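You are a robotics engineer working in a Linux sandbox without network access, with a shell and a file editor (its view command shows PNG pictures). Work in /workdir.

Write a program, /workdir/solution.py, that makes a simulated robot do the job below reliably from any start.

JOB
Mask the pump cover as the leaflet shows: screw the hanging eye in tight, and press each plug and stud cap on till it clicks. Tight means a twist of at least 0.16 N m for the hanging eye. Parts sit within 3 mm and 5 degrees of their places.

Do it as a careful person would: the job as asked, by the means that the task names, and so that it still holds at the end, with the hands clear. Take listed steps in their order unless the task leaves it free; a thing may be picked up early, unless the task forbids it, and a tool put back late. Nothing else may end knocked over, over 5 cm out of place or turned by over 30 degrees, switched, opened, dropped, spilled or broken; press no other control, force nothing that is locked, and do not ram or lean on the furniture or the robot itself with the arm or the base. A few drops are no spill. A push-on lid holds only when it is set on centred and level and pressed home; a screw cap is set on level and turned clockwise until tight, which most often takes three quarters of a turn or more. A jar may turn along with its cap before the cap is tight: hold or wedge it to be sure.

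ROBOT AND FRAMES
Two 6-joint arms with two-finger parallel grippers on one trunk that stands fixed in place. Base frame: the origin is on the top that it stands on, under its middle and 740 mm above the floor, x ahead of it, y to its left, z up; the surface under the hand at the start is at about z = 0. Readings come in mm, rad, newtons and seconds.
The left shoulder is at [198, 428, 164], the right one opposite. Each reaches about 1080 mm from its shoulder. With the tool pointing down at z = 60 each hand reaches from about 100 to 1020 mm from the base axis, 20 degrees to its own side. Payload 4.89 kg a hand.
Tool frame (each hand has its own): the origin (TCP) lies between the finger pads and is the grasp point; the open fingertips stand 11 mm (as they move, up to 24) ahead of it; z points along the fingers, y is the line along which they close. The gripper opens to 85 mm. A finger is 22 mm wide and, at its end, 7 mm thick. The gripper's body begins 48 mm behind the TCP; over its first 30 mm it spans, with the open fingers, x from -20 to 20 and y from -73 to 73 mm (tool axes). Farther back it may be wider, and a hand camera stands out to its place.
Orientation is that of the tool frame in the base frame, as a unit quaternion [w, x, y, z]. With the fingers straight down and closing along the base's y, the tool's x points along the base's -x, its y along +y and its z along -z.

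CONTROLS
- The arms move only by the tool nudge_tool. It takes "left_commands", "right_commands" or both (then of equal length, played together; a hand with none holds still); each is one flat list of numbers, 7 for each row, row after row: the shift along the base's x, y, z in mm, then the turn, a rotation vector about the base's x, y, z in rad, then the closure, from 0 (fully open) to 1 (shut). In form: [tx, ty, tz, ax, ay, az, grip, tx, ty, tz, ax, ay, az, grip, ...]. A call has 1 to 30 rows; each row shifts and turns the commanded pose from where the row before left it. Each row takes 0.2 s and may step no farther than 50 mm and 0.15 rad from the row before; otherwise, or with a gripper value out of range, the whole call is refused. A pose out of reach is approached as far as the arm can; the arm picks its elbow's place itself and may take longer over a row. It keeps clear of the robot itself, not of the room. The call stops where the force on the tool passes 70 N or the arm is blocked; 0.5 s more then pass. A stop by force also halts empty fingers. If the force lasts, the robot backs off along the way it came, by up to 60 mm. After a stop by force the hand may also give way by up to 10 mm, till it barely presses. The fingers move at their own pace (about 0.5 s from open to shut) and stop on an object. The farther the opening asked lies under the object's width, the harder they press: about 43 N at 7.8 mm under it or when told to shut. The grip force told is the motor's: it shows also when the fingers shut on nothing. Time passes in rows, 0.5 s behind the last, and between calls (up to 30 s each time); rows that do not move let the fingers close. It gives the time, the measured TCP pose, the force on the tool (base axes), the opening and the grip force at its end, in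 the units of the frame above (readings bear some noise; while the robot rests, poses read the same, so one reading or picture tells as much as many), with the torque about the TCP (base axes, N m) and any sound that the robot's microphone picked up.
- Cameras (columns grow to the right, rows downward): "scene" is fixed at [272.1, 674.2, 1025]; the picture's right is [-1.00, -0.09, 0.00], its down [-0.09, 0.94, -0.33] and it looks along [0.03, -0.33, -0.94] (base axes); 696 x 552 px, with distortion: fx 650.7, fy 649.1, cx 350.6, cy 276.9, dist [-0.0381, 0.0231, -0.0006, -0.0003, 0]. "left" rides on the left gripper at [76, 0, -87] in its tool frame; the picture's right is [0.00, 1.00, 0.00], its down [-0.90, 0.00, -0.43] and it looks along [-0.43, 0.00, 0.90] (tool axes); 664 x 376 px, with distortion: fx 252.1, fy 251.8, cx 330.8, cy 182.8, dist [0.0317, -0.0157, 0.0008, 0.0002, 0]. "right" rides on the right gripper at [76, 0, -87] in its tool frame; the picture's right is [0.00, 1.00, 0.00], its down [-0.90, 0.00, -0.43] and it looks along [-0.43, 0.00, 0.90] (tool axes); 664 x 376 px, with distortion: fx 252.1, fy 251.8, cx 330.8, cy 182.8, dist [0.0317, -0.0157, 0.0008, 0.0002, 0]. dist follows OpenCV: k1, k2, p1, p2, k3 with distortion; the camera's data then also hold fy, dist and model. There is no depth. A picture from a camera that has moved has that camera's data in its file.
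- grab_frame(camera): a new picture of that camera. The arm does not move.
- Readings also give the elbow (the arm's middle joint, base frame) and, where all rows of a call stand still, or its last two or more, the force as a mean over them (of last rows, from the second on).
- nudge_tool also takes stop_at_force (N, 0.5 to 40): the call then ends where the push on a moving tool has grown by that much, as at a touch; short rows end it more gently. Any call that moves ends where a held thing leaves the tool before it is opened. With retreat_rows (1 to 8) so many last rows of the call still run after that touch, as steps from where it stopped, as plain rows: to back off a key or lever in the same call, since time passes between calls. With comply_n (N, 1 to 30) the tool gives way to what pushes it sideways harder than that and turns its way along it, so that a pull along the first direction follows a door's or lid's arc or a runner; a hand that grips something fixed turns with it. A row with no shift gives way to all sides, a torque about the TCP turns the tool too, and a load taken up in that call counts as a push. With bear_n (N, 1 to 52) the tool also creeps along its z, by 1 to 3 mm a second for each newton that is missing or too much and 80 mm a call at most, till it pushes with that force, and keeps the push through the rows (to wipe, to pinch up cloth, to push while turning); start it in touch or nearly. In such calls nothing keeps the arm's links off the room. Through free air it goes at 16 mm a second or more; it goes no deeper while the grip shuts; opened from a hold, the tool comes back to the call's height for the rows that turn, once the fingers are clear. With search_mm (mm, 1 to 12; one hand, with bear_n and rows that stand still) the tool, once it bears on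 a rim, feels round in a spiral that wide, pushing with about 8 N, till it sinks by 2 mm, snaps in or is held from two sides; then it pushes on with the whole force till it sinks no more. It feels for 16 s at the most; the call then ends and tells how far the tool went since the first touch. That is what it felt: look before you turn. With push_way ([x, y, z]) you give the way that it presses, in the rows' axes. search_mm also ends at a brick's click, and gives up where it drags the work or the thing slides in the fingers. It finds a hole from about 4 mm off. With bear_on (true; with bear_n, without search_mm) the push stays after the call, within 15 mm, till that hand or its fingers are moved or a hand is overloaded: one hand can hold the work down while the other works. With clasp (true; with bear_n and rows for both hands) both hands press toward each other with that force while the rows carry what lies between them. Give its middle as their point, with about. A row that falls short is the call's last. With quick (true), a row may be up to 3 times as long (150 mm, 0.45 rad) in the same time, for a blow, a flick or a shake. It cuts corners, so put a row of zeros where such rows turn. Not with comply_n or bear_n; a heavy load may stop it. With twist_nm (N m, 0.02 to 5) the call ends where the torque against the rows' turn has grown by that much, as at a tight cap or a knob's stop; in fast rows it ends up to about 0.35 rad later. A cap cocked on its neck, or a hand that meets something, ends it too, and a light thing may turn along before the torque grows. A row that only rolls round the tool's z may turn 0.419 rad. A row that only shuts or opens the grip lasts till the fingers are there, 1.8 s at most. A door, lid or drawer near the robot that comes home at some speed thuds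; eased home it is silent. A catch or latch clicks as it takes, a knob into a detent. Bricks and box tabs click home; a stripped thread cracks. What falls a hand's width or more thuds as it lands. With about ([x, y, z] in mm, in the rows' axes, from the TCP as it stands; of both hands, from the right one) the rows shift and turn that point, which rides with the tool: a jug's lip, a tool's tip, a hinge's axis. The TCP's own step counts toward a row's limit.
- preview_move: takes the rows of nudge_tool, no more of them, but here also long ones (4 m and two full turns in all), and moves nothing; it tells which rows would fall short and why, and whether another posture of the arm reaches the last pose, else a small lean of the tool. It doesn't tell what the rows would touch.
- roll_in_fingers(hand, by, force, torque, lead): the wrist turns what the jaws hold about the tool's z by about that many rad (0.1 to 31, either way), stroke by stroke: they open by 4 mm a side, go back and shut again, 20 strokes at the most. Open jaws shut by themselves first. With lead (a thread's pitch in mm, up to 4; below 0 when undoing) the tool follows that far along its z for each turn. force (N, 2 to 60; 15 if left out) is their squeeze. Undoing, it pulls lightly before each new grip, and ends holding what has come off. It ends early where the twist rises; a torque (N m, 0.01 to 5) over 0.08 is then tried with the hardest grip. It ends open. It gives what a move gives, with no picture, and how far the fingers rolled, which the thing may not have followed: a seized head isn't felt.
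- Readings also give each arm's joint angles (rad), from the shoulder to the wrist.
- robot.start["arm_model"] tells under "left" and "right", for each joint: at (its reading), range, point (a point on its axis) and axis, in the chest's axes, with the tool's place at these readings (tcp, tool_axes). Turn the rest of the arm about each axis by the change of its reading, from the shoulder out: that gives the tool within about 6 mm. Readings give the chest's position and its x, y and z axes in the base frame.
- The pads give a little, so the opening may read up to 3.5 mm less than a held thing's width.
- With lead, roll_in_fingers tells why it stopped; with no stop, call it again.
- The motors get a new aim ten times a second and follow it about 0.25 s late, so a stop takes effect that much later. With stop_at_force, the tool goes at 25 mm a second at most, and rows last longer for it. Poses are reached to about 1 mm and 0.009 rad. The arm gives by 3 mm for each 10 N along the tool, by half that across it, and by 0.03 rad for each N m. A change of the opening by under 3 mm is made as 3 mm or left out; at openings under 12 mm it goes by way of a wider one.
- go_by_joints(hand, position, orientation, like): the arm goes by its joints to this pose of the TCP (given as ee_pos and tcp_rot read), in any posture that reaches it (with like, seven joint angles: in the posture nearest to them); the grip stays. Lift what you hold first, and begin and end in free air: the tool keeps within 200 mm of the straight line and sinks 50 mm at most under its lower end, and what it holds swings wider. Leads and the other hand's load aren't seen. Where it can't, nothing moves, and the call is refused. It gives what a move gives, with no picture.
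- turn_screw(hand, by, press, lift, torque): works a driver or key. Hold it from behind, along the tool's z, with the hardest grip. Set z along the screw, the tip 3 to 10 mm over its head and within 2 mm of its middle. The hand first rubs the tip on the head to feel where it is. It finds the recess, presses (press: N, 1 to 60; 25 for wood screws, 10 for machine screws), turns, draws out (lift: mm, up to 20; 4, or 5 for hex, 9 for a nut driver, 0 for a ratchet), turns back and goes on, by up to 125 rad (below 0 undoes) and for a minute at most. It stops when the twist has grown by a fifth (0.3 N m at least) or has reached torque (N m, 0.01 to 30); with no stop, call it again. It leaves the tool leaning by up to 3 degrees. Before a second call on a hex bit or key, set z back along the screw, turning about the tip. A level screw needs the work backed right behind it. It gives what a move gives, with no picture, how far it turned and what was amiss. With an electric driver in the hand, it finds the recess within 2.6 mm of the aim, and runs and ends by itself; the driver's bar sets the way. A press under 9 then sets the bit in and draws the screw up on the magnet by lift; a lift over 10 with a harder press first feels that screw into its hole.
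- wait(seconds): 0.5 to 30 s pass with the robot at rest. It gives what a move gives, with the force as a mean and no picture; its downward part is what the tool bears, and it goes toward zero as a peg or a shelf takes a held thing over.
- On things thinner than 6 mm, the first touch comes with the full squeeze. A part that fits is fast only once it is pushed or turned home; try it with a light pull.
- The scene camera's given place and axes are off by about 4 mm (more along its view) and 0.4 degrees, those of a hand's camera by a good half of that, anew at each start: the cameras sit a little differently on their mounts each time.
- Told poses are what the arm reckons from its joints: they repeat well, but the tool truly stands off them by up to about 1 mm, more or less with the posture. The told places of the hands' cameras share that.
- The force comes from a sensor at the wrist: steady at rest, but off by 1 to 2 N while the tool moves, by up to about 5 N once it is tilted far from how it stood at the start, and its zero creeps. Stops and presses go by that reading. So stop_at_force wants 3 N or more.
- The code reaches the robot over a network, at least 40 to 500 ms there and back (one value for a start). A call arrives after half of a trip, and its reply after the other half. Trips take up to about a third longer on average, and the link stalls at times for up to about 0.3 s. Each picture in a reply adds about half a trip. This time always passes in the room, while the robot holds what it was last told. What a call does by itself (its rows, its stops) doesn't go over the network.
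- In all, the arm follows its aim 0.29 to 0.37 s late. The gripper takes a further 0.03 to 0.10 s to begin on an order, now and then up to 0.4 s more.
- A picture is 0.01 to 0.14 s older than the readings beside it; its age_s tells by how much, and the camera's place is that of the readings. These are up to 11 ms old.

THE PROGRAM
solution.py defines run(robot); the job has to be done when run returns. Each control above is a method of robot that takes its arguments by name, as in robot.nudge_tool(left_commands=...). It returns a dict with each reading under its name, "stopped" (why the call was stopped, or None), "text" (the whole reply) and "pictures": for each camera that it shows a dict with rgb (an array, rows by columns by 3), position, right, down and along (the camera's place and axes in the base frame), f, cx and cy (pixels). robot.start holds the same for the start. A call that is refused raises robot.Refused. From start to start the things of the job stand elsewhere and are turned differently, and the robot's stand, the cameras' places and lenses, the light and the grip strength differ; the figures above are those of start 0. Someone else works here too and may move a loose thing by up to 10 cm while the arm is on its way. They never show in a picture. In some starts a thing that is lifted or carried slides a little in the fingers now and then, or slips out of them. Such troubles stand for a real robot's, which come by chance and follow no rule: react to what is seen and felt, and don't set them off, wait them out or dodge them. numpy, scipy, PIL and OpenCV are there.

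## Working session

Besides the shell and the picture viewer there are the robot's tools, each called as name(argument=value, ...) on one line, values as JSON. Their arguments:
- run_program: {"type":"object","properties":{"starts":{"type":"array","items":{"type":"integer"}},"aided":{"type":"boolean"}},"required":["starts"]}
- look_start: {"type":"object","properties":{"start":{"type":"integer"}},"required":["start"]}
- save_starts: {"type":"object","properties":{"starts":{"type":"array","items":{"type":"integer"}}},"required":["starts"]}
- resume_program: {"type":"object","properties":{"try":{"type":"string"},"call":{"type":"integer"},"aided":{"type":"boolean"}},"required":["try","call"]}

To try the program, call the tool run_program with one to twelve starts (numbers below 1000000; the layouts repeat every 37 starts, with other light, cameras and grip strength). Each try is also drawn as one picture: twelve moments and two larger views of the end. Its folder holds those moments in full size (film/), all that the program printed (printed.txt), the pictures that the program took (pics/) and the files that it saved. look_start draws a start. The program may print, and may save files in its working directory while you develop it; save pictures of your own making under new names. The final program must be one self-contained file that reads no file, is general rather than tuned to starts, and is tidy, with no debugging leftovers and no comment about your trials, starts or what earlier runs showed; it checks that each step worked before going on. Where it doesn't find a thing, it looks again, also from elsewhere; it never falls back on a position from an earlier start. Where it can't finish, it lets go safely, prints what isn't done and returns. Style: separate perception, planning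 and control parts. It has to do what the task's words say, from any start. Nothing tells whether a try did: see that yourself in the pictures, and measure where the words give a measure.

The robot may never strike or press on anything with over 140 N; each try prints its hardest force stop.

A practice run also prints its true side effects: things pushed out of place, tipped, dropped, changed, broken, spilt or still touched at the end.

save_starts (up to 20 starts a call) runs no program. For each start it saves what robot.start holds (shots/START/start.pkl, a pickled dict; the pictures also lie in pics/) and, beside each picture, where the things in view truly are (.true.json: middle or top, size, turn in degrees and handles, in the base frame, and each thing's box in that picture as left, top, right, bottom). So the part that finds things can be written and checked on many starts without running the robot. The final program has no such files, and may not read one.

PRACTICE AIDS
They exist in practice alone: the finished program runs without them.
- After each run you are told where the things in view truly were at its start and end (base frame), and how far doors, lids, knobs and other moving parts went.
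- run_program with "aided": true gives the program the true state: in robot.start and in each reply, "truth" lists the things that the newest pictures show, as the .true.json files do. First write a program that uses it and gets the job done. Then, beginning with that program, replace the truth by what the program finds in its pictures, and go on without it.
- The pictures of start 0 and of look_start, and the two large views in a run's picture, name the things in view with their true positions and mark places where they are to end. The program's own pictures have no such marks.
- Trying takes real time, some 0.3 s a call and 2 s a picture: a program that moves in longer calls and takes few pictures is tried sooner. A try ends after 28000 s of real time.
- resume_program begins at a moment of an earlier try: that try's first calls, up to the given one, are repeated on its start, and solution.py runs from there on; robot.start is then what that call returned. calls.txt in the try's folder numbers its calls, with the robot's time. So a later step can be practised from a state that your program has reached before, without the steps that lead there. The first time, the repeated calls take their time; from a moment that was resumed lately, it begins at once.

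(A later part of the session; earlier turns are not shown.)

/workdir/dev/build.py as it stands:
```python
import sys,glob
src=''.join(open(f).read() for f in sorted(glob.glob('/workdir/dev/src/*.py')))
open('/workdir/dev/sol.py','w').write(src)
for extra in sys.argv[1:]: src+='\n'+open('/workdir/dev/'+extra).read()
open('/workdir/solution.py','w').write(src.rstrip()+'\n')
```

```bash
cd /workdir && cat dev/src/32_plan.py dev/src/34_planner.py
```

```text
# ======================================================================================
# Planning: grasps, and places for the part in hand
# ======================================================================================

CLEARANCE = 1.2     # that the fingers keep from what a part rests on
RELEASE = 10.0      # by how much the fingers open to let go
GIVE = 15.0         # by how much the arm gives under a hard push
SHOVE = 18.0        # how far the fingertips go to push a part out of a corner
MOST_SLANT = rad(70)
TILTS = rad([0, 12, 24, 32, 39, 45, 50, 57])
GRIP_HEIGHTS = {LARGE_PLUG: (12,), SMALL_PLUG: (9, 12), CAP: (3, 6.5)}


@dataclass(frozen=True, eq=False)
class Pinch:
    """A line through a part along which the pads can hold it, and the pieces of it that they must miss."""
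    point: np.ndarray
    across: np.ndarray
    width: float
    merit: float = 0.0
    avoid: tuple = ()


@dataclass(frozen=True, eq=False)
class Grasp:
    tool: Pose
    opening: float
    merit: float
    way: np.ndarray         # along which the hand leaves, and against which it comes
    held: Part              # with its pose in the tool frame
    width: float
    direct: bool = False    # whether the part can go to its seat without being laid down and taken anew


@dataclass(frozen=True, eq=False)
class Placing:
    tool: Pose
    opening: float
    merit: float
    seat: Seat = None
    way = UP


@dataclass(frozen=True, eq=False)
class Shove:
    """A level push with the shut fingertips, from a tool pose beside a part."""
    tool: Pose
    shift: np.ndarray
    merit: float
    way: np.ndarray
    opening = 0.0


def true_pinches(part):
    """Pinches that keep a part as it lies and leave its lower end free."""
    kind, pose = part.kind, part.pose
    if kind is EYE:
        shank, highest = tuple(part.solids()[1:]), unit(UP - pose.R[:, 0] * pose.R[2, 0])
        found = [Pinch(pose.p, pose.R @ [0, np.cos(swing), np.sin(swing)], kind.girth, -3 * abs(swing), shank)
                 for swing in rad([0, -22, 22, -45, 45])]
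        found += [Pinch(pose.p + 7 * highest, pose.R[:, 0], 2 * RING_TUBE, 1, shank)]
    else:
        standing = abs(pose.axis[2]) > 0.95
        lines = unit(np.cross(heading(around(24)[:12]) if standing else UP[None], pose.axis))
        found = [Pinch(pose(UP * height), line, kind.girth) for line in lines for height in GRIP_HEIGHTS[kind]]
    return [pinch for pinch in found if abs(pinch.across[2]) < 0.65]


def makeshift_pinches(part):
    """Level pinches that do to lift a part out of a tight place, though it may turn in them."""
    kind, pose = part.kind, part.pose
    middle, way = pose(UP * (kind.top - kind.foot) / 2), azimuth_of(pose.axis)
    length = (kind.top + kind.foot) * norm(pose.axis[:2])
    if kind is EYE:
        lowest = min(pose(UP * RING_RADIUS)[2], pose(-UP * kind.foot)[2])
        return [Pinch(at_height(middle, lowest), heading(way + skew), length + 2, -4 * abs(skew))
                for skew in rad([0, -12, 12])]
    across = [Pinch(middle + shift * pose.axis, heading(way + np.pi / 2), kind.girth) for shift in (0, -5, -10)]
    return across + [Pinch(middle, heading(way + skew), length * np.cos(skew) + kind.girth * abs(np.sin(skew)),
                           -1 - abs(np.sin(2 * skew))) for skew in rad(np.arange(-75, 76, 15))]


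def raised_clear(spaces, tools, way):
    """Tool poses, moved along way as far as the pads need for their clearance."""
    for _ in range(3):
        lack = CLEARANCE - np.min([space.pad_room(tools, CLEARANCE) for space in spaces], 0)
        tools = tools.shifted(np.outer(lack, way))
    return tools


def grasps(chain, solids, part, pinches):
    """The grasps at these pinches that have room among the solids, best first."""
    found = []
    for pinch, gap in product(pinches, (6.0, 3.0)):
        opened, shut = (Space(chain, solids + list(pinch.avoid), pinch.width + 2 * more) for more in (gap, 0))
        tip, down = tip_reach(pinch.width), unit(pinch.across * pinch.across[2] - UP)
        turns = [axes_from(down, side * pinch.across) @ turn(EY * tilt)
                 for side in (-1, 1) for tilt in np.r_[TILTS, -TILTS[1:]]]
        tools = Pose.row([Pose(pinch.point - R @ [x, 0, tip - 8], R) for R in turns for x in (0, -3, 3, -6, 6)])
        tools = raised_clear([opened, shut], tools, -down)
        x, _, z = (tools.inverse() @ Pose(pinch.point)).p.T
        overlap = np.minimum(PAD_HALF_WIDTH - np.abs(x), tip - z)
        free = np.minimum(opened.hand_room(tools, CLEARANCE), shut.hand_room(tools, CLEARANCE)) > CLEARANCE - 0.3
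        merits = np.where(free & (overlap > 2.2), np.minimum(overlap, 4) + 0.15 * overlap, -np.inf)
        merits = merits.reshape(len(turns), -1)
        tools, merits = tools[merits.argmax(1) + np.arange(len(turns)) * merits.shape[1]], merits.max(1)
        merits += pinch.merit + 0.4 * gap + 0.2 * opened.body_room(tools, 10.0)
        merits -= 0.5 * np.arccos(-tools.axis[:, 2].clip(-1, 1))
        merits += 0.08 * opened.link_room(chain.joints(tools)).clip(0, 15)
        for ways in (np.tile(UP, (len(turns), 1)), -tools.axis):
            for k in np.flatnonzero(np.isfinite(merits) & (opened.shaft_room(tools, ways) > CLEARANCE - 0.3)):
                held = replace(part, pose=tools[k].inverse() @ part.pose)
                merit = merits[k] - 2 * (1 - ways[k, 2])
                found.append(Grasp(tools[k], opened.opening, merit, ways[k], held, pinch.width))
                merits[k] = -np.inf
    return sorted(found, key=lambda grasp: -grasp.merit)


def tips_behind(middle, line, heights):
    """A spread of tool poses, leaning all ways, with the shut fingertips at these heights and well short of a point."""
    (low, high), rng = heights, np.random.default_rng(0)
    azimuth, tilt, lean, aside, rise = rng.uniform(-1, 1, (5, 1200))
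    axes = yaws(np.pi * azimuth) @ pointing_down(0.0) @ turn(np.outer(tilt, EY) + np.outer(lean, 0.9 * EX))
    places = middle - 40 * line + np.outer(aside, 14 * np.cross(UP, line)) - axes[:, :, 2] * tip_reach(0)
    places[:, 2] = np.interp(rise, (-1, 0.2), (low, high)) - (axes[:, 2] @ hand_balls(0)[:, :3].T).min(1)
    return Pose(places, axes)


def shoves(chain, solids, part, base):
    """Ways to push a part toward more room and away from an arm's base, best first."""
    balls = part_balls(part.kind)
    middles, radii = part.pose(balls[:, :3]), balls[:, 3]
    heights = (middles[:, 2] - radii).min() + 4, (middles[:, 2] + radii).max() - 4
    walls = [solid for solid in solids if solid.mesh[:, 2].max() > heights[0]] + [pillar(*base[:2], 100, 75)]
    space, touch, before = (Space(chain, chosen, 0) for chosen in (solids, part.solids(), solids + part.solids()))
    found = []
    for line in heading(around(24)):
        track = middles + line * SHOVE * np.array([0, 0.4, 0.8, 1.6])[:, None, None]
        rooms = np.min([wall.distance(track) - radii for wall in walls], (0, 2))
        if rooms.min() < min(rooms[0], 0) - 2:
            continue
        tools = tips_behind(middles.mean(0), line, heights)
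        for _ in range(4):
            tools = tools.shifted(np.outer(touch.hand_room(tools, 20.0) - 2, line))
        tools = tools[touch.hand_room(tools.shifted(7 * line), 2.0) < -1]
        for share in (0, 1, 0.5):
            tools = tools[space.hand_room(tools.shifted(line * SHOVE * share), 2.0) > CLEARANCE]
        gain = 0.4 * min(rooms[-1], 25) + 0.25 * min(norm((track[-1].mean(0) - base)[:2]), 200)
        bite = -touch.hand_room(tools.shifted(9 * line))
        merits = gain + 0.3 * bite + 0.15 * space.body_room(tools, 20.0) - 3 * tools.axis[:, 2]
        for ways in (np.tile(UP, (len(merits), 1)), -tools.axis):
            room = np.minimum(before.shaft_room(tools, ways), space.shaft_room(tools.shifted(line * SHOVE), ways))
            found += [Shove(tools[k], line * SHOVE, merits[k], ways[k]) for k in np.flatnonzero(room > CLEARANCE)]
    return sorted(found, key=lambda shove: -shove.merit)


def slant_of(held):
    """By how much the hand leans when the part in it stands upright."""
    return angle_between(held.pose.axis, -UP)


def seatings(chain, solids, held, width, cover, seats):
    """The ways to stand the part in hand in one of the seats, best first."""
    space, options = Space(chain, solids, width + RELEASE), list(product(seats, around(24)))
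    tools = Pose.row([seated_pose(cover, seat, seat.entry, yaw) for seat, yaw in options]) @ held.pose.inverse()
    room, sunk = space.shaft_room(tools), tools.shifted(np.outer([seat.entry - seat.depth for seat, _ in options], UP))
    merits = (0.5 * np.minimum(room, 4) + 0.2 * space.body_room(tools, 12.0)
              + 0.3 * (space.hand_room(sunk, 4.0).clip(-3, 4) - 4)
              + 0.05 * space.link_room(chain.joints(tools)).clip(0, 20))
    return [Placing(tools[k], space.opening, merits[k], options[k][0]) for k in np.argsort(-merits) if room[k] > 1.5]


def direct_grasps(chain, solids, candidates, cover, seats):
    """Those of the grasps from which the part can be stood in a seat, rated with that in mind, best first."""
    found = []
    for grasp in [grasp for grasp in candidates if slant_of(grasp.held) <= MOST_SLANT][:24]:
        placings = seatings(chain, solids, grasp.held, grasp.width, cover, seats)
        if placings:
            ease = placings[0].merit + 0.04 * min(len(placings), 12) - 2 * max(slant_of(grasp.held) - 1, 0)
            found.append(replace(grasp, merit=grasp.merit + ease, direct=True))
    return sorted(found, key=lambda grasp: -grasp.merit)


def lay_down(held, width):
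    """How the part in hand is let go over the origin: (tool pose, rest pose, fall); None if it would fall far."""
    kind = held.kind
    lying = lying_pose(kind, np.zeros(3), 0.0)
    rests = [lying @ flat_pose(0, 0, spin) for spin in around(2 if kind is EYE else 72)]
    rests = Pose.row(rests + [Pose(UP * kind.foot)] * (kind is LARGE_PLUG))
    tools = rests @ held.pose.inverse()
    falls = np.maximum(CLEARANCE - Space(None, [BENCH], width).hand_room(tools), 0)
    best = np.argmin(falls + 10 * tools.axis[:, 2] + 10 * np.abs(tools.R[:, 2, 1]) - 10 * rests.axis[:, 2])
    return (tools[best].shifted(UP * falls[best]), rests[best], falls[best]) if falls[best] < 12 else None


def layings(chain, solids, held, width, spots):
    """Ways to put the part in hand down at one of the spots, with how it then rests; the first spots first."""
    space, way = Space(chain, solids, width + RELEASE), lay_down(held, width)
    for spot in spots if way else []:
        tool, rest, fall = way
        shifts = Pose.row([Pose(at_height(spot, 0), turn(UP * yaw)) for yaw in around(12)])
        tools = shifts @ tool
        roomy = (space.shaft_room(tools.shifted(UP)) > CLEARANCE) & (space.link_room(chain.joints(tools)) > 10)
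        for k in np.flatnonzero(roomy):
            yield Placing(tools[k], space.opening, -fall), Part(held.kind, shifts[k] @ rest)


def pressings(chain, solids, top):
    """Tool poses with the shut fingertips on a point, best first.

    They lean only where they must, and then touch it with their lower edge.
    """
    options = list(product(rad([0, 8, -8, 16, -16, 24, -24]), around(24)))
    axes = np.array([pointing_down(azimuth, tilt) for tilt, azimuth in options])
    tilts, space = np.array(options)[:, 0], Space(chain, solids, 0)
    edges = axes[:, :, 0] * np.sign(tilts)[:, None] * (PAD_HALF_WIDTH - 1)
    tools = Pose(top - axes[:, :, 2] * tip_reach(0) + edges, axes)
    deepest = chain.joints(tools.shifted(-GIVE * UP))
    room = np.minimum(space.shaft_room(tools.shifted(-3 * UP)), space.link_room(deepest))
    merits = 0.1 * np.minimum(room, 10) - 10 * np.abs(tilts)
    return [Placing(tools[k], 0.0, merits[k]) for k in np.argsort(-merits) if room[k] > 1.5]


EYE_OPENING = 44.0      # in which the ring turns freely


def turning_pose(axis, azimuth, tilt, by_rim):
    """The tool pose that has the standing eye between the pads: by its ring's rim, or by its faces above the collar."""
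    axes = pointing_down(azimuth, tilt)
    if by_rim:
        height, reach = 54.0, tip_reach(EYE.girth) - 9
    else:
        height, reach = 50 + 4 * np.cos(tilt) + PAD_HALF_WIDTH * abs(np.sin(tilt)), tip_reach(2 * RING_TUBE) - 4
    return Pose(at_height(axis, height) - axes[:, 2] * reach, axes)


@dataclass(frozen=True, eq=False)
class Sweep:
    """The clockwise strokes of a hand on the eye: each is made at a tilt, and ends with the tool at a pose."""
    tool: Pose
    tilt: float
    stroke: float
    merit: float
    opening, way = EYE_OPENING, UP

    @property
    def end(self):
        return azimuth_of(self.tool.R[:, 0])


def sweeps(chain, solids, axis):
    """Half turns about an upright axis, or else quarter turns, best first; the hand leans only where it must."""
    azimuths, space, found = around(48), Space(chain, solids, EYE_OPENING), []
    for tilt, (count, bonus) in product(rad([0, 15, -15, 30, -30, 42, -42]), ((24, 10), (12, 0))):
        tools = Pose.row([turning_pose(axis, azimuth, tilt, count < 24) for azimuth in azimuths])
        joints = chain.joints(tools)
        room = np.min([space.shaft_room(tools) + 3, space.body_room(tools), space.link_room(joints)], 0).clip(0, 8)
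        for first in range(48):
            run = np.arange(first, first + count + 1) % 48
            if room[run].min() > 4 and np.abs(np.diff(joints[run], axis=0)).max() < 0.5:
                merit = room[run].min() + bonus - 6 * abs(tilt) - np.abs(joints[run, 5]).max()
                found.append(Sweep(tools[first], tilt, azimuths[count], merit))
    return sorted(found, key=lambda sweep: -sweep.merit)


# ======================================================================================
# Planning: which arm does what
# ======================================================================================

class Planner:
    """Plans for either arm while the other one is parked. The near arm has the first turn."""
    PARKING = np.array([[2.36, -0.1, 0.7, 0.6, np.pi / 2, 0], [1.0, -0.4, 1.0, 0.6, np.pi / 2, 0]])

    def __init__(self, scene, chains, posture_of):
        self.scene, self.chains, self.parking = scene, chains, dict(zip(chains, self.PARKING))
        self.posture_of = posture_of    # gives the joint angles that a chain has now
        self.failed = []    # tool poses that did not work out

    @contextmanager
    def trying(self, tool):
        """Keeps a tool pose out of later plans if what is done with it fails."""
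        try:
            yield
        except Failure:
            self.failed.append(tool)
            raise

    def _solids(self, chain, without=None):
        other, = (other for other in self.chains if other is not chain)
        return self.scene.solids(without) + other.solids(self.parking[other])

    def _untried(self, options):
        return [option for option in options
                if not any(way < 10 and swing < 0.15 for way, swing in map(option.tool.gap, self.failed))]

    def _handiest(self, chain, placings):
        """The best of the placings, with the way to it counted in; None if there is none."""
        def worth(placing):
            return placing.merit - 0.2 * np.abs(chain.joints(placing.tool) - self.posture_of(chain)).max()

        return max(self._untried(placings), key=worth, default=None)

    def _grasps(self, chain, part, pinches):
        return self._untried(grasps(chain, self._solids(chain, part), part, pinches))

    def _direct(self, chain, part, pinches):
        candidates, seats = self._grasps(chain, part, pinches), self.scene.free_seats(part.kind)
        return direct_grasps(chain, self._solids(chain, part), candidates, self.scene.cover, seats)

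    def _seatings(self, chain, held, width):
        return seatings(chain, self._solids(chain), held, width, self.scene.cover, self.scene.free_seats(held.kind))

    def _seater(self, kind):
        """The first arm that can bring a well held part of this kind to a free seat."""
        held = Part(kind, Pose(UP * 16, axes_from((-1, 0, -1))))
        for chain in self.chains:
            if len(self._seatings(chain, held, kind.girth)) > 1:
                return chain
        return self.chains[0]

    def laying(self, chain, held, width, near):
        """The place to put a held part down from which it is best taken to a seat; None if there is none."""
        seater, rated = self._seater(held.kind), []
        spots = sorted(self.scene.spots(near), key=lambda spot: norm((spot - seater.shoulder)[:2]) < 340)
        for placing, part in islice(layings(chain, self._solids(chain), held, width, spots), 48):
            if self._untried([placing]):
                onward = self._direct(seater, part, true_pinches(part)[:2])
                rated.append(replace(placing, merit=placing.merit + (onward[0].merit if onward else -20)))
            if sum(placing.merit > 0 for placing in rated) == 6:
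                break
        return max(rated, key=lambda placing: placing.merit, default=None)

    def taking(self, parts, chains):
        """(chain, part, move) for the easiest next move of one of these parts, with one of these arms.

        Best is a grasp that leads straight to a seat, then one from which the part is laid down and taken anew,
        and last a shove.
        """
        def direct(chain, part):
            return self._direct(chain, part, true_pinches(part))

        def indirect(chain, part, pinches=true_pinches):
            return (grasp for grasp in self._grasps(chain, part, pinches(part)) if lay_down(grasp.held, grasp.width))

        def makeshift(chain, part):
            return indirect(chain, part, makeshift_pinches)

        def shoving(chain, part):
            return self._untried(shoves(chain, self._solids(chain, part), part, near.shoulder))

        near, far = self.chains
        for chain, moves in ((self._seater(parts[0].kind), direct), (near, indirect), (far, direct), (far, indirect),
                             (near, makeshift), (far, makeshift), (near, shoving), (far, shoving)):
            found = [(chain, part, move) for part in parts if chain in chains for move in islice(moves(chain, part), 1)]
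            if found:
                return max(found, key=lambda plan: plan[2].merit)
        raise Failure(f"no way to take the {parts[0].kind.name}")

    def seating(self, chain, held, width):
        placing = self._handiest(chain, self._seatings(chain, held, width))
        if placing is None:
            raise Failure(f"no way to seat the {held.kind.name} as it is held")
        return placing

    def pressing(self, part, chains):
        """(chain, placing) for pressing on a standing part; the first arm that need hardly lean is taken."""
        found = []
        for chain in chains:
            placing = self._handiest(chain, pressings(chain, self._solids(chain, part), part.pose(UP * part.kind.top)))
            found += [(chain, placing)] if placing else []
            if found and found[-1][1].merit > -1.5:
                break
        if not found:
            raise Failure(f"no way to press the {part.kind.name}")
        return max(found, key=lambda pair: pair[1].merit)

    def sweep(self, eye, chains):
        """(chain, sweep) for turning the eye; the first arm that has good room is taken."""
        found = []
        for chain in chains:
            options = self._untried(sweeps(chain, self._solids(chain, eye), eye.pose.p))
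            found += [(chain, sweep) for sweep in options[:1]]
            if found and found[-1][1].merit > 10:
                break
        if not found:
            raise Failure("no room to turn the hanging eye")
        return max(found, key=lambda pair: pair[1].merit)
```

```bash
cd /workdir && cat dev/src/40_arm.py dev/src/44_worker.py
```

```text
# ======================================================================================
# Control: one arm
# ======================================================================================

class Link:
    """The line to the robot; keeps its newest readings, and notes when a click is heard."""

    def __init__(self, robot):
        self.robot, self.reading, self.clicked = robot, robot.start, False

    def ask(self, control, **arguments):
        try:
            reply = getattr(self.robot, control)(**arguments)
        except self.robot.Refused as refusal:
            raise Failure(f"{control} was refused: {refusal}") from refusal
        sounds = " ".join(line for line in reply["text"].splitlines() if line.startswith("heard"))
        self.clicked |= "snap" in sounds or "click" in sounds
        return reply

    def call(self, control, **arguments):
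        self.reading = self.ask(control, **arguments)
        return self.reading


class Arm:
    """Moves of one arm. Rows are steps from the commanded pose; aim follows that pose, guided by the readings."""
    STEP, TURN_STEP, MOST_ROWS = 45.0, 0.13, 30

    def __init__(self, link, side):
        self.link, self.side = link, side
        self.chain = Chain(side, link.robot.start)
        self.mount = Mount()
        self.aim, self.asked = self.pose, FULL_OPENING

    def _read(self, name):
        return np.array(self.link.reading[f"{self.side}_{name}"], float)

    @property
    def pose(self):
        return Pose(self._read("ee_pos"), Rotation.from_quat(np.roll(self._read("tcp_rot"), -1)).as_matrix())

    @property
    def joints(self):
        return np.delete(self._read("joint angles"), 2)

    @property
    def force(self):
        return self._read("ft_force")

    def twist_about(self, axis):
        """The torque on the tool about the upright line through a point, in N m."""
        return float(self._read("moment")[2] + np.cross(self.pose.p - axis, self.force)[2] / 1000)

    @property
    def opening(self):
        return float(self._read("gripper_width"))

    def look(self):
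        picture = self.link.ask("grab_frame", camera=self.side)["pictures"][self.side]
        return View(picture, self.mount, self.pose, self.opening, self.chain.solids(self.joints)[:4])

    def _rows(self, steps):
        closure = np.clip(1 - self.asked / FULL_OPENING, 0, 1)
        return {f"{self.side}_commands": [float(x) for step in steps for x in (*step, closure)]}

    def _steps(self, poses):
        return [(*(b.p - a.p), *turn_vector(b.R @ a.R.T)) for a, b in zip([self.aim, *poses], poses)]

    def send(self, steps, **options):
        """Plays steps (shift, turn); tells whether a touch or a twist that the options ask for has ended them."""
        for first in range(0, len(steps), self.MOST_ROWS):
            rows = np.array(steps[first:first + self.MOST_ROWS], float)
            reply = self.link.call("nudge_tool", **self._rows(rows), **options)
            stop = reply["stopped"] or ("out of reach" if "out of reach" in reply["text"] else None)
            for row in rows:
                self.aim = Pose(self.aim.p + row[:3], turn(row[3:]) @ self.aim.R)
            if stop or "bear_n" in options:
                self.aim = self.pose
            if stop and "left the tool" in stop:
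                raise Failure("the part slipped out of the fingers")
            if stop and (not options or stop == "out of reach"):
                raise Failure(f"a move fell short: {stop}")
            if stop:
                return True
        return False

    def through(self, poses, **options):
        """Goes through poses; tells whether a touch has ended that. Readings correct the aim only in free air."""
        touched = self.send(self._steps(poses), **options)
        if not options:
            way, swing = self.aim.gap(self.pose)
            self.aim = self.aim.toward(self.pose, 1.0 if way > 1.6 or swing > 0.03 else 0.25)
        return touched

    def glide(self, goal, step=STEP, **options):
        """Goes straight to a pose; tells whether a touch or a twist has ended that."""
        way, swing = self.aim.gap(goal)
        count = int(max(way / step, swing / self.TURN_STEP)) + 1
        return self.through([self.aim.toward(goal, (k + 1) / count) for k in range(count)], **options)

    def swing(self, axis, angle, shift=np.zeros(3), **options):
        """Turns about the upright line through a point while shifting evenly; tells whether a twist has ended that."""
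        shares = np.linspace(0, 1, int(abs(angle) / self.TURN_STEP) + 2)[1:]
        poses = [Pose(axis + share * shift, turn(UP * share * angle)) @ self.aim.shifted(-axis) for share in shares]
        return self.send(self._steps(poses), **options)

    def path(self, waypoints):
        """Poses, a row apart, along straight lines in joint space."""
        poses = []
        for a, b in zip(waypoints, waypoints[1:]):
            tools = self.chain.frames(np.linspace(a, b, 200))[0]
            swings = Rotation.from_matrix(tools.R[1:] @ np.swapaxes(tools.R[:-1], 1, 2)).magnitude()
            ways = norm(np.diff(tools.p, axis=0), axis=1)
            effort = np.cumsum(np.maximum.reduce([ways / self.STEP, swings / self.TURN_STEP,
                                                  np.full(199, np.abs(b - a).max() / 199 / 0.2)]) + 1e-9)
            count = int(effort[-1]) + 1
            shares = np.interp(np.arange(1, count + 1) / count * effort[-1], effort, np.arange(1, 200) / 199)
            poses += [self.chain.pose(a + share * (b - a)) for share in shares]
        return poses

    def can_follow(self, path, then=()):
        """Whether the robot says that it can go along a path, and then on to further poses."""
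        chosen = np.unique(np.linspace(0, len(path) - 1, self.MOST_ROWS - len(then)).round().astype(int))
        rows = self._rows(self._steps([path[k] for k in chosen] + list(then)))
        return "every row is in reach" in self.link.ask("preview_move", **rows)["text"]

    def feel_for_hole(self, width):
        """Bears down lightly and circles, till what the fingers hold sinks in."""
        self.send([np.zeros(6)], bear_n=5, search_mm=width, push_way=[0, 0, -1])

    def set_opening(self, opening):
        self.asked = opening
        self.send([np.zeros(6)])

    def rest(self):
        """Stands still for a moment, which steadies the readings of force and twist."""
        self.link.call("wait", seconds=0.5)


# ======================================================================================
# Control: what one arm does at the bench
# ======================================================================================

class Worker:
    MOST_PUSH = 52.0        # N
    TIGHT = 0.23            # N m, a good margin over the 0.16 that is asked

    def __init__(self, arm, other, scene, planner):
        self.arm, self.other, self.scene, self.planner, self.chain = arm, other, scene, planner, arm.chain
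        self.held = None    # the part in the fingers, with its pose in the tool frame
        self.width = 0.0    # of that part between the pads
        self.grasp = None   # with which it was taken

    # ---- getting about ----

    def space(self, opening):
        low = self.scene.strip(Scene.FRONT, Scene.WALL, 25)
        solids = self.scene.solids() + self.other.chain.solids(self.other.joints) + [low]
        return Space(self.chain, solids, opening, self.held)

    def travel(self, joints, opening=FULL_OPENING, then=()):
        """Goes to a posture, if there is a way, and tells that. Empty fingers take the given opening meanwhile."""
        if not self.held:
            self.arm.asked = opening
        for waypoints in islice(self.space(self.width if self.held else opening).routes(self.arm.joints, joints), 5):
            path = self.arm.path(waypoints)
            if self.arm.can_follow(path, then):
                self.arm.through(path)
                return True
        return False

    def hover_over(self, plan, beyond=0.0):
        """Brings the hand over the tool pose of a move that plan gives.

        If the arm cannot go on to that pose and that far beyond it, another move is planned.
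        """
        for _ in range(8):
            move = plan()
            hover = move.tool.shifted(move.way * HOVER)
            with self.planner.trying(move.tool):
                if self.travel(self.chain.joints(hover), move.opening, [move.tool.shifted(-beyond * move.way), hover]):
                    return move
            self.planner.failed.append(move.tool)
        raise Failure("no free way for the arm")

    def back_off(self, way=UP, distance=HOVER):
        """Takes the hand out of the work along a way or, if the arm cannot follow that, up toward the most room."""
        arm = self.arm
        ends = Pose.row([arm.aim.shifted(distance * line) for line in unit(UP + 0.8 * heading(around(8)))])
        room = self.space(arm.opening).room(self.chain.joints(ends))
        for end in [arm.aim.shifted(distance * way)] + [ends[k] for k in np.argsort(-room)]:
            if arm.can_follow([arm.aim.toward(end, share) for share in (1 / 3, 2 / 3, 1)]):
                arm.glide(end, step=8)
                return
        raise Failure("the hand cannot get away")

    def park(self):
        if not self.travel(self.planner.parking[self.chain]):
            raise Failure("no free way to park the arm")

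    def views_from(self, postures):
        """Pictures from those of the postures that can be reached."""
        views = []
        for joints in postures:
            try:
                views += [self.arm.look()] if self.travel(joints) else []
            except Failure:
                self.withdraw()
        if len(views) < min(2, len(postures)):
            raise Failure("the camera cannot be brought into place")
        return views

    def views_of(self, target, count=3, distance=175, variety=0.0):
        return self.views_from(viewpoints(self.space(FULL_OPENING), self.arm.joints, target, distance, count, variety))

    def views_down(self, places, way):
        """Pictures straight down from the places, with their upper edge toward way."""
        axes = pointing_down(azimuth_of(way), CAMERA_SLANT)
        return self.views_from([self.chain.joints(camera_pose(place, axes)) for place in places])

    def withdraw(self):
        """Gets the hand out of the work after a failure; a part that it still holds is laid down."""
        arm = self.arm
        arm.rest()
        if self.held and arm.opening < 4:
            self.scene.lose(self.held.kind, arm.pose.p)
            self.held = None
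        if not self.held and arm.asked < arm.opening + 2:
            arm.set_opening(min(arm.opening + RELEASE, FULL_OPENING))
        if arm.pose.p[2] < 120:
            self.back_off(UP, HOVER if arm.pose.p[2] < 90 else HOVER / 2)
        if self.held:
            self.lay()

    # ---- taking and placing ----

    def reach_for(self, part):
        """Brings the fingers down at a part; gives the grasp or the shove that they are ready for."""
        arm = self.arm
        move = self.hover_over(lambda: self.planner.taking([part], [self.chain])[2])
        with self.planner.trying(move.tool):
            if not still_there(arm.look(), part, self.scene.hiders()):
                raise Failure(f"the {part.kind.name} has moved")
            if arm.glide(move.tool, step=5, stop_at_force=6) and arm.pose.gap(move.tool)[0] > 2:
                raise Failure("the fingers met something on their way down")
        return move

    def shove(self, part, shove):
        self.scene.doubt([part])
        self.planner.failed.append(shove.tool)      # if the part stays, another shove is tried
        self.arm.glide(shove.tool.shifted(shove.shift), step=1.5, stop_at_force=5)
        self.back_off(shove.way)

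    def pick(self, part, grasp):
        arm = self.arm
        with self.planner.trying(grasp.tool):
            arm.set_opening(0)
            if arm.opening < 5:
                raise Failure(f"the fingers missed the {part.kind.name}")
        self.scene.loose.remove(part)
        x, _, z = grasp.tool.local(arm.pose.p)
        self.held = replace(grasp.held, pose=grasp.held.pose.shifted([-x, 0, -z]))
        self.width, self.grasp = max(grasp.width, arm.opening), grasp
        self.back_off(grasp.way)
        if arm.opening < 4:
            raise Failure("the part slipped out of the fingers")

    def let_go(self, way=UP):
        """Opens the fingers and takes them away; gives the part as it is left."""
        arm = self.arm
        part, self.held = replace(self.held, pose=arm.pose @ self.held.pose, likeness=1.0), None
        self.scene.loose.append(part)
        arm.set_opening(min(self.width + RELEASE, FULL_OPENING))
        self.back_off(way)
        return part

    def lay(self):
        """Lays the part in hand on the bench; if there is no better place, then back where it was."""
        self.planner.failed.append(self.grasp.tool)
        here = self.arm.pose.p
        placing = self.hover_over(lambda: self.planner.laying(self.chain, self.held, self.width, here) or self.grasp)
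        self.arm.glide(placing.tool.shifted(placing.way * 12), step=5, stop_at_force=6)
        self.arm.glide(placing.tool.shifted(placing.way * 0.3), step=1.5, stop_at_force=4)
        self.let_go(placing.way)

    def stand_in_seat(self):
        """Stands the part in hand in a free seat and lets go; gives (seat, part)."""
        arm, scene, gripped = self.arm, self.scene, self.arm.opening
        placing = self.hover_over(lambda: self.planner.seating(self.chain, self.held, self.width))
        if abs(arm.opening - gripped) > 1.3:
            raise Failure("the part has slid in the fingers")
        seat, on_cover = placing.seat, scene.cover.inverse() @ placing.tool
        scene.refit_cover([arm.look()], [replace(self.held, pose=arm.pose @ self.held.pose)])
        goal = scene.cover @ on_cover
        if arm.glide(goal.shifted(UP * (seat.entry + 5)), step=4, stop_at_force=6) or not self.lead_in(goal, seat):
            self.planner.failed.append(placing.tool)
            raise Failure(f"the {seat.kind.name} does not go into its seat")
        return seat, self.let_go()

    def lead_in(self, goal, seat):
        """Lowers the part gently into its seat; tells whether it is in.

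        A plug or cap that meets the rim is slid about till it sinks in. The eye would twist out of the pads
        that way, so it is lifted and tried at place after place along a spiral.
        """
        arm = self.arm

        def entered():
            offset = arm.pose.p - goal.p
            return seat.entry - offset[2] > 3.5 and norm(offset[:2]) < 4.5

        arm.glide(goal, step=0.8, stop_at_force=4)
        if seat is not EYE_SEAT and not entered():
            arm.feel_for_hole(4)
        for count in range(1, 30):
            if seat is not EYE_SEAT or entered():
                break
            tried = goal.shifted(0.55 * np.sqrt(count + 1) * heading(2.4 * count))
            above = arm.pose.p[2] + 3
            arm.through([Pose(at_height(place, above), goal.R) for place in (arm.aim.p, arm.aim.p, tried.p)])
            arm.glide(tried, step=0.8, stop_at_force=4)
        return entered()

    # ---- fastening ----

    def press(self, part):
        """Presses on a standing part with the shut fingertips, ever harder and giving way sideways, till it clicks."""
        arm = self.arm
        tool = self.hover_over(lambda: self.planner.pressing(part, [self.chain])[1], GIVE).tool
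        with self.planner.trying(tool):
            arm.glide(tool.shifted(UP * 9), step=5, stop_at_force=6)
            arm.rest()
            idle = arm.force
            if not arm.glide(tool.shifted(-4 * UP), step=0.8, stop_at_force=4):
                raise Failure("the fingertips found nothing to press")
            for _ in range(10):
                push = arm.force - idle
                if arm.link.clicked or push[2] > self.MOST_PUSH or arm.pose.p[2] < tool.p[2] - 8:
                    break
                arm.send([(*np.clip(0.04 * push[:2], -0.2, 0.2), -0.8, 0, 0, 0)] * 3)
            self.back_off()
            if not arm.link.clicked:
                raise Failure(f"the {part.kind.name} did not click")

    def screw(self, eye):
        """Turns the standing eye stroke by stroke till it is tight."""
        arm, axis, ring = self.arm, eye.pose.p, azimuth_of(eye.pose.R[:, 0])
        sweep = self.hover_over(lambda: self.planner.sweep(eye, [self.chain])[1])
        with self.planner.trying(sweep.tool):
            for count in range(int(7 * 2 * np.pi / sweep.stroke)):
                start = sweep.end + (ring + np.pi / 2 - sweep.end - 0.05) % sweep.stroke + 0.05
                tool = turning_pose(axis, start, sweep.tilt, by_rim=abs(np.cos(start - ring)) > 0.7)
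                ready = tool if count else tool.shifted(UP * HOVER)
                back = (start - azimuth_of(arm.aim.R[:, 0]) + 0.5) % (2 * np.pi) - 0.5
                arm.swing(axis, back, ready.p - axis - turn(UP * back) @ (arm.aim.p - axis))
                arm.through([ready])
                if ready is not tool and arm.glide(tool, step=3, stop_at_force=6):
                    raise Failure("the fingers met something on their way to the eye")
                tight, pull = self.stroke(axis, start - sweep.end, sweep.end)
                if tight:
                    self.back_off()
                    return
                ring += azimuth_of(arm.pose.R[:, 0]) - start
                axis = axis + np.clip(0.05 * pull, -0.7, 0.7)
            raise Failure("the eye does not get tight")

    def stroke(self, axis, angle, end):
        """Grips the eye, turns it clockwise to the azimuth end, in small steps once it resists, and lets go.

        Gives whether it is tight, and the force with which it pulled on the hand.
        """
        arm = self.arm

        def twist():
            arm.rest()
            return arm.twist_about(axis)

        idle = twist()
        arm.set_opening(0)
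        if arm.opening < 4:
            raise Failure("the eye is not in its seat")
        arm.swing(axis, -0.05)
        lead = -UP * THREAD_PITCH * angle / (2 * np.pi)
        snug = twist() - idle > 0.1 or arm.swing(axis, 0.05 - angle, lead, twist_nm=0.1)
        borne = twist() - idle
        for _ in range(30 if snug or borne > 0.1 else 0):
            if borne >= self.TIGHT or np.sin(azimuth_of(arm.pose.R[:, 0]) - end) < -0.1:
                break
            arm.swing(axis, -np.clip(0.7 * (self.TIGHT - borne), 0.02, 0.1))
            borne = twist() - idle
        force = arm.force
        arm.set_opening(EYE_OPENING)
        relief = borne + idle - twist()     # unlike the reading itself, this does not change with the hand's turn
        return borne >= self.TIGHT and relief > self.TIGHT - 0.04, force - arm.force
```

```bash
cd /workdir && export OMP_NUM_THREADS=1 && python3 dev/build.py && python3 -c "import ast;ast.parse(open('solution.py').read())" && wc -l solution.py && grep -n "open(\|pickle\|truth\|imwrite" solution.py; cp solution.py keep/solution_v38.py; cp -r dev/src tmp/src_v38; cat dev/x_record.py
```

```text
2329 solution.py

import pickle as _pickle, time as _time, functools as _ft
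np.set_printoptions(precision=1,suppress=True,linewidth=200)
_LOG=[]; _TR=[]
class _Recorder:
    def __init__(s, robot):
        s._r=robot; s.start=robot.start; s.Refused=robot.Refused; s.log=_LOG; _LOG.append(('start',{},s._strip(robot.start)))
    @staticmethod
    def _strip(r):
        r=dict(r); r['pictures']={k:{a:b for a,b in v.items() if a!='rgb'} for k,v in r.get('pictures',{}).items()}; return r
    def __getattr__(s, name):
        def call(**a):
            r=getattr(s._r,name)(**a); s.log.append((name,a,s._strip(r))); return r
        return call
def _t(*a): _TR.append(f'[{len(_LOG)-1}] '+' '.join(str(x) for x in a))
def _deg(x): return f'{np.degrees(x):.0f}'
def _d(x):
    if isinstance(x,Part): return f'<{x.kind.colour} {x.pose.p} az{_deg(azimuth_of(x.pose.axis))} el{_deg(np.arcsin(np.clip(x.pose.axis[2],-1,1)))} s{x.support:.2f} l{x.likeness:.2f}>'
    if isinstance(x,Grasp): return f'{"direct" if x.direct else "relay"} tilt{_deg(np.arccos(-x.tool.R[2,2].clip(-1,1))*np.sign(x.tool.R[2,0]))} slant{_deg(slant_of(x.held))} w{x.width:.0f}/{x.opening:.0f} m{x.merit:.1f}'+('' if x.way[2]>.999 else ' axial')
    if isinstance(x,Placing): return f'{x.tool.p} m{x.merit:.1f} lean{_deg(np.arccos(-x.tool.R[2,2].clip(-1,1))*np.sign(x.tool.R[2,0]))}'+(f' seat{SEATS.index(x.seat)}' if x.seat else '')
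    if isinstance(x,Shove): return f'SHOVE {x.tool.p} by{x.shift} lean{_deg(np.arccos(-x.tool.R[2,2].clip(-1,1)))} m{x.merit:.1f}'
    if isinstance(x,Sweep): return f'tilt{_deg(x.tilt)} end{_deg(x.end)} stroke{_deg(x.stroke)} m{x.merit:.1f}'
    if isinstance(x,Fit): return f'{x.pose.p} yaw{np.degrees(azimuth_of(x.pose.R[:,0])):.2f} s{x.support:.2f} n{x.seen}'
    if isinstance(x,Pose): return f'{x.p}'
    if isinstance(x,Chain): return x.side
    if isinstance(x,Seat): return f'seat{SEATS.index(x)}'
    if isinstance(x,tuple): return ' '.join(map(_d,x))
    return str(x)
_OBJ=[]
def _wrap(owner,name,show=lambda a,r:_d(r),keep=None):
    f=getattr(owner,name) if owner else globals()[name]
    def g(*a,**k):
        c=_time.process_time()
        try: r=f(*a,**k)
        except Failure as e:
            if not hasattr(e,'told'): e.told=1; _t('!!',name,e)
            raise
        c=_time.process_time()-c
        if show: _t(name,show(a,r),f'({c:.0f}s)' if c>3 else '')
        if keep: _OBJ.append((name,len(_LOG)-1,keep(a,r)))
        return r
    setattr(owner,name,g) if owner else globals().__setitem__(name,g)
_pp=lambda P:(P.p,P.R)
_wrap(None,'calibrate',lambda a,r:_d(r)+f' mount{a[0][0].mount.step[:3]}',lambda a,r:(_pp(r.pose),a[0][0].mount.step.copy()))
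_wrap(None,'fit_cover',lambda a,r:f'd{r.pose.p-a[1].p} {np.degrees(r.pose.gap(a[1])[1]):.2f} s{r.support:.2f} n{r.seen}')
_wrap(Scene,'review',lambda a,r:' '.join(map(_d,a[0].loose)) if len(a)<3 else '')
_wrap(Scene,'standing_part',lambda a,r:_d(r)+(f' d{r.pose.p-seated_pose(a[0].cover,a[2],a[2].depth).p}' if r else ''),lambda a,r:(SEATS.index(a[2]),_pp(a[0].cover)))
for _n in ('taking','laying','seating','pressing','sweep'): _wrap(Planner,_n)
for _n in ('press','screw','lay','shove'): _wrap(Worker,_n)
_wrap(Worker,'pick',lambda a,r:f'w{a[0].arm.opening}',lambda a,r:(a[1].kind.name,_pp(a[1].pose),_pp(a[0].grasp.tool)))
_wrap(Worker,'lead_in',lambda a,r:f'{r} off{a[0].arm.pose.p-a[1].p} F{a[0].arm.force}',lambda a,r:(_pp(a[1]),r))
_wrap(Worker,'stroke',lambda a,r:f'{r[0]} pull{r[1]} '+' '.join(f"{x[2][a[0].arm.side+'_moment'][2]:.2f}" for x in _LOG[-4:]))
_wrap(Arm,'feel_for_hole',lambda a,r:f'{a[0].pose.p} '+str(a[0].link.reading['stopped'])[:70])
for _n in ('withdraw','hover_over','reach_for','back_off','stand_in_seat'): _wrap(Worker,_n,None)
_travel=Worker.travel
def _tv(s,*a,**k):
    r=_travel(s,*a,**k)
    if not r: _t('no way',s.arm.side,s.chain.pose(a[0]).p)
    return r
Worker.travel=_tv
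_wrap(Job,'inspect')
for _n in ('fit_next','check_all'): _wrap(Job,_n,None)
_run=run
def run(robot):
    rec=_Recorder(robot); t=_time.time(); c=_time.process_time()
    try: _run(rec)
    finally:
        _pickle.dump(rec.log,open('log.pkl','wb')); _pickle.dump(_OBJ,open('obj.pkl','wb')); open('trace.txt','w').write('\n'.join(_TR)+'\n')
        print('wall',round(_time.time()-t),'cpu',round(_time.process_time()-c),'calls',len(_LOG),'failures',[l.split('!! ')[1] for l in _TR if '!!' in l])
```

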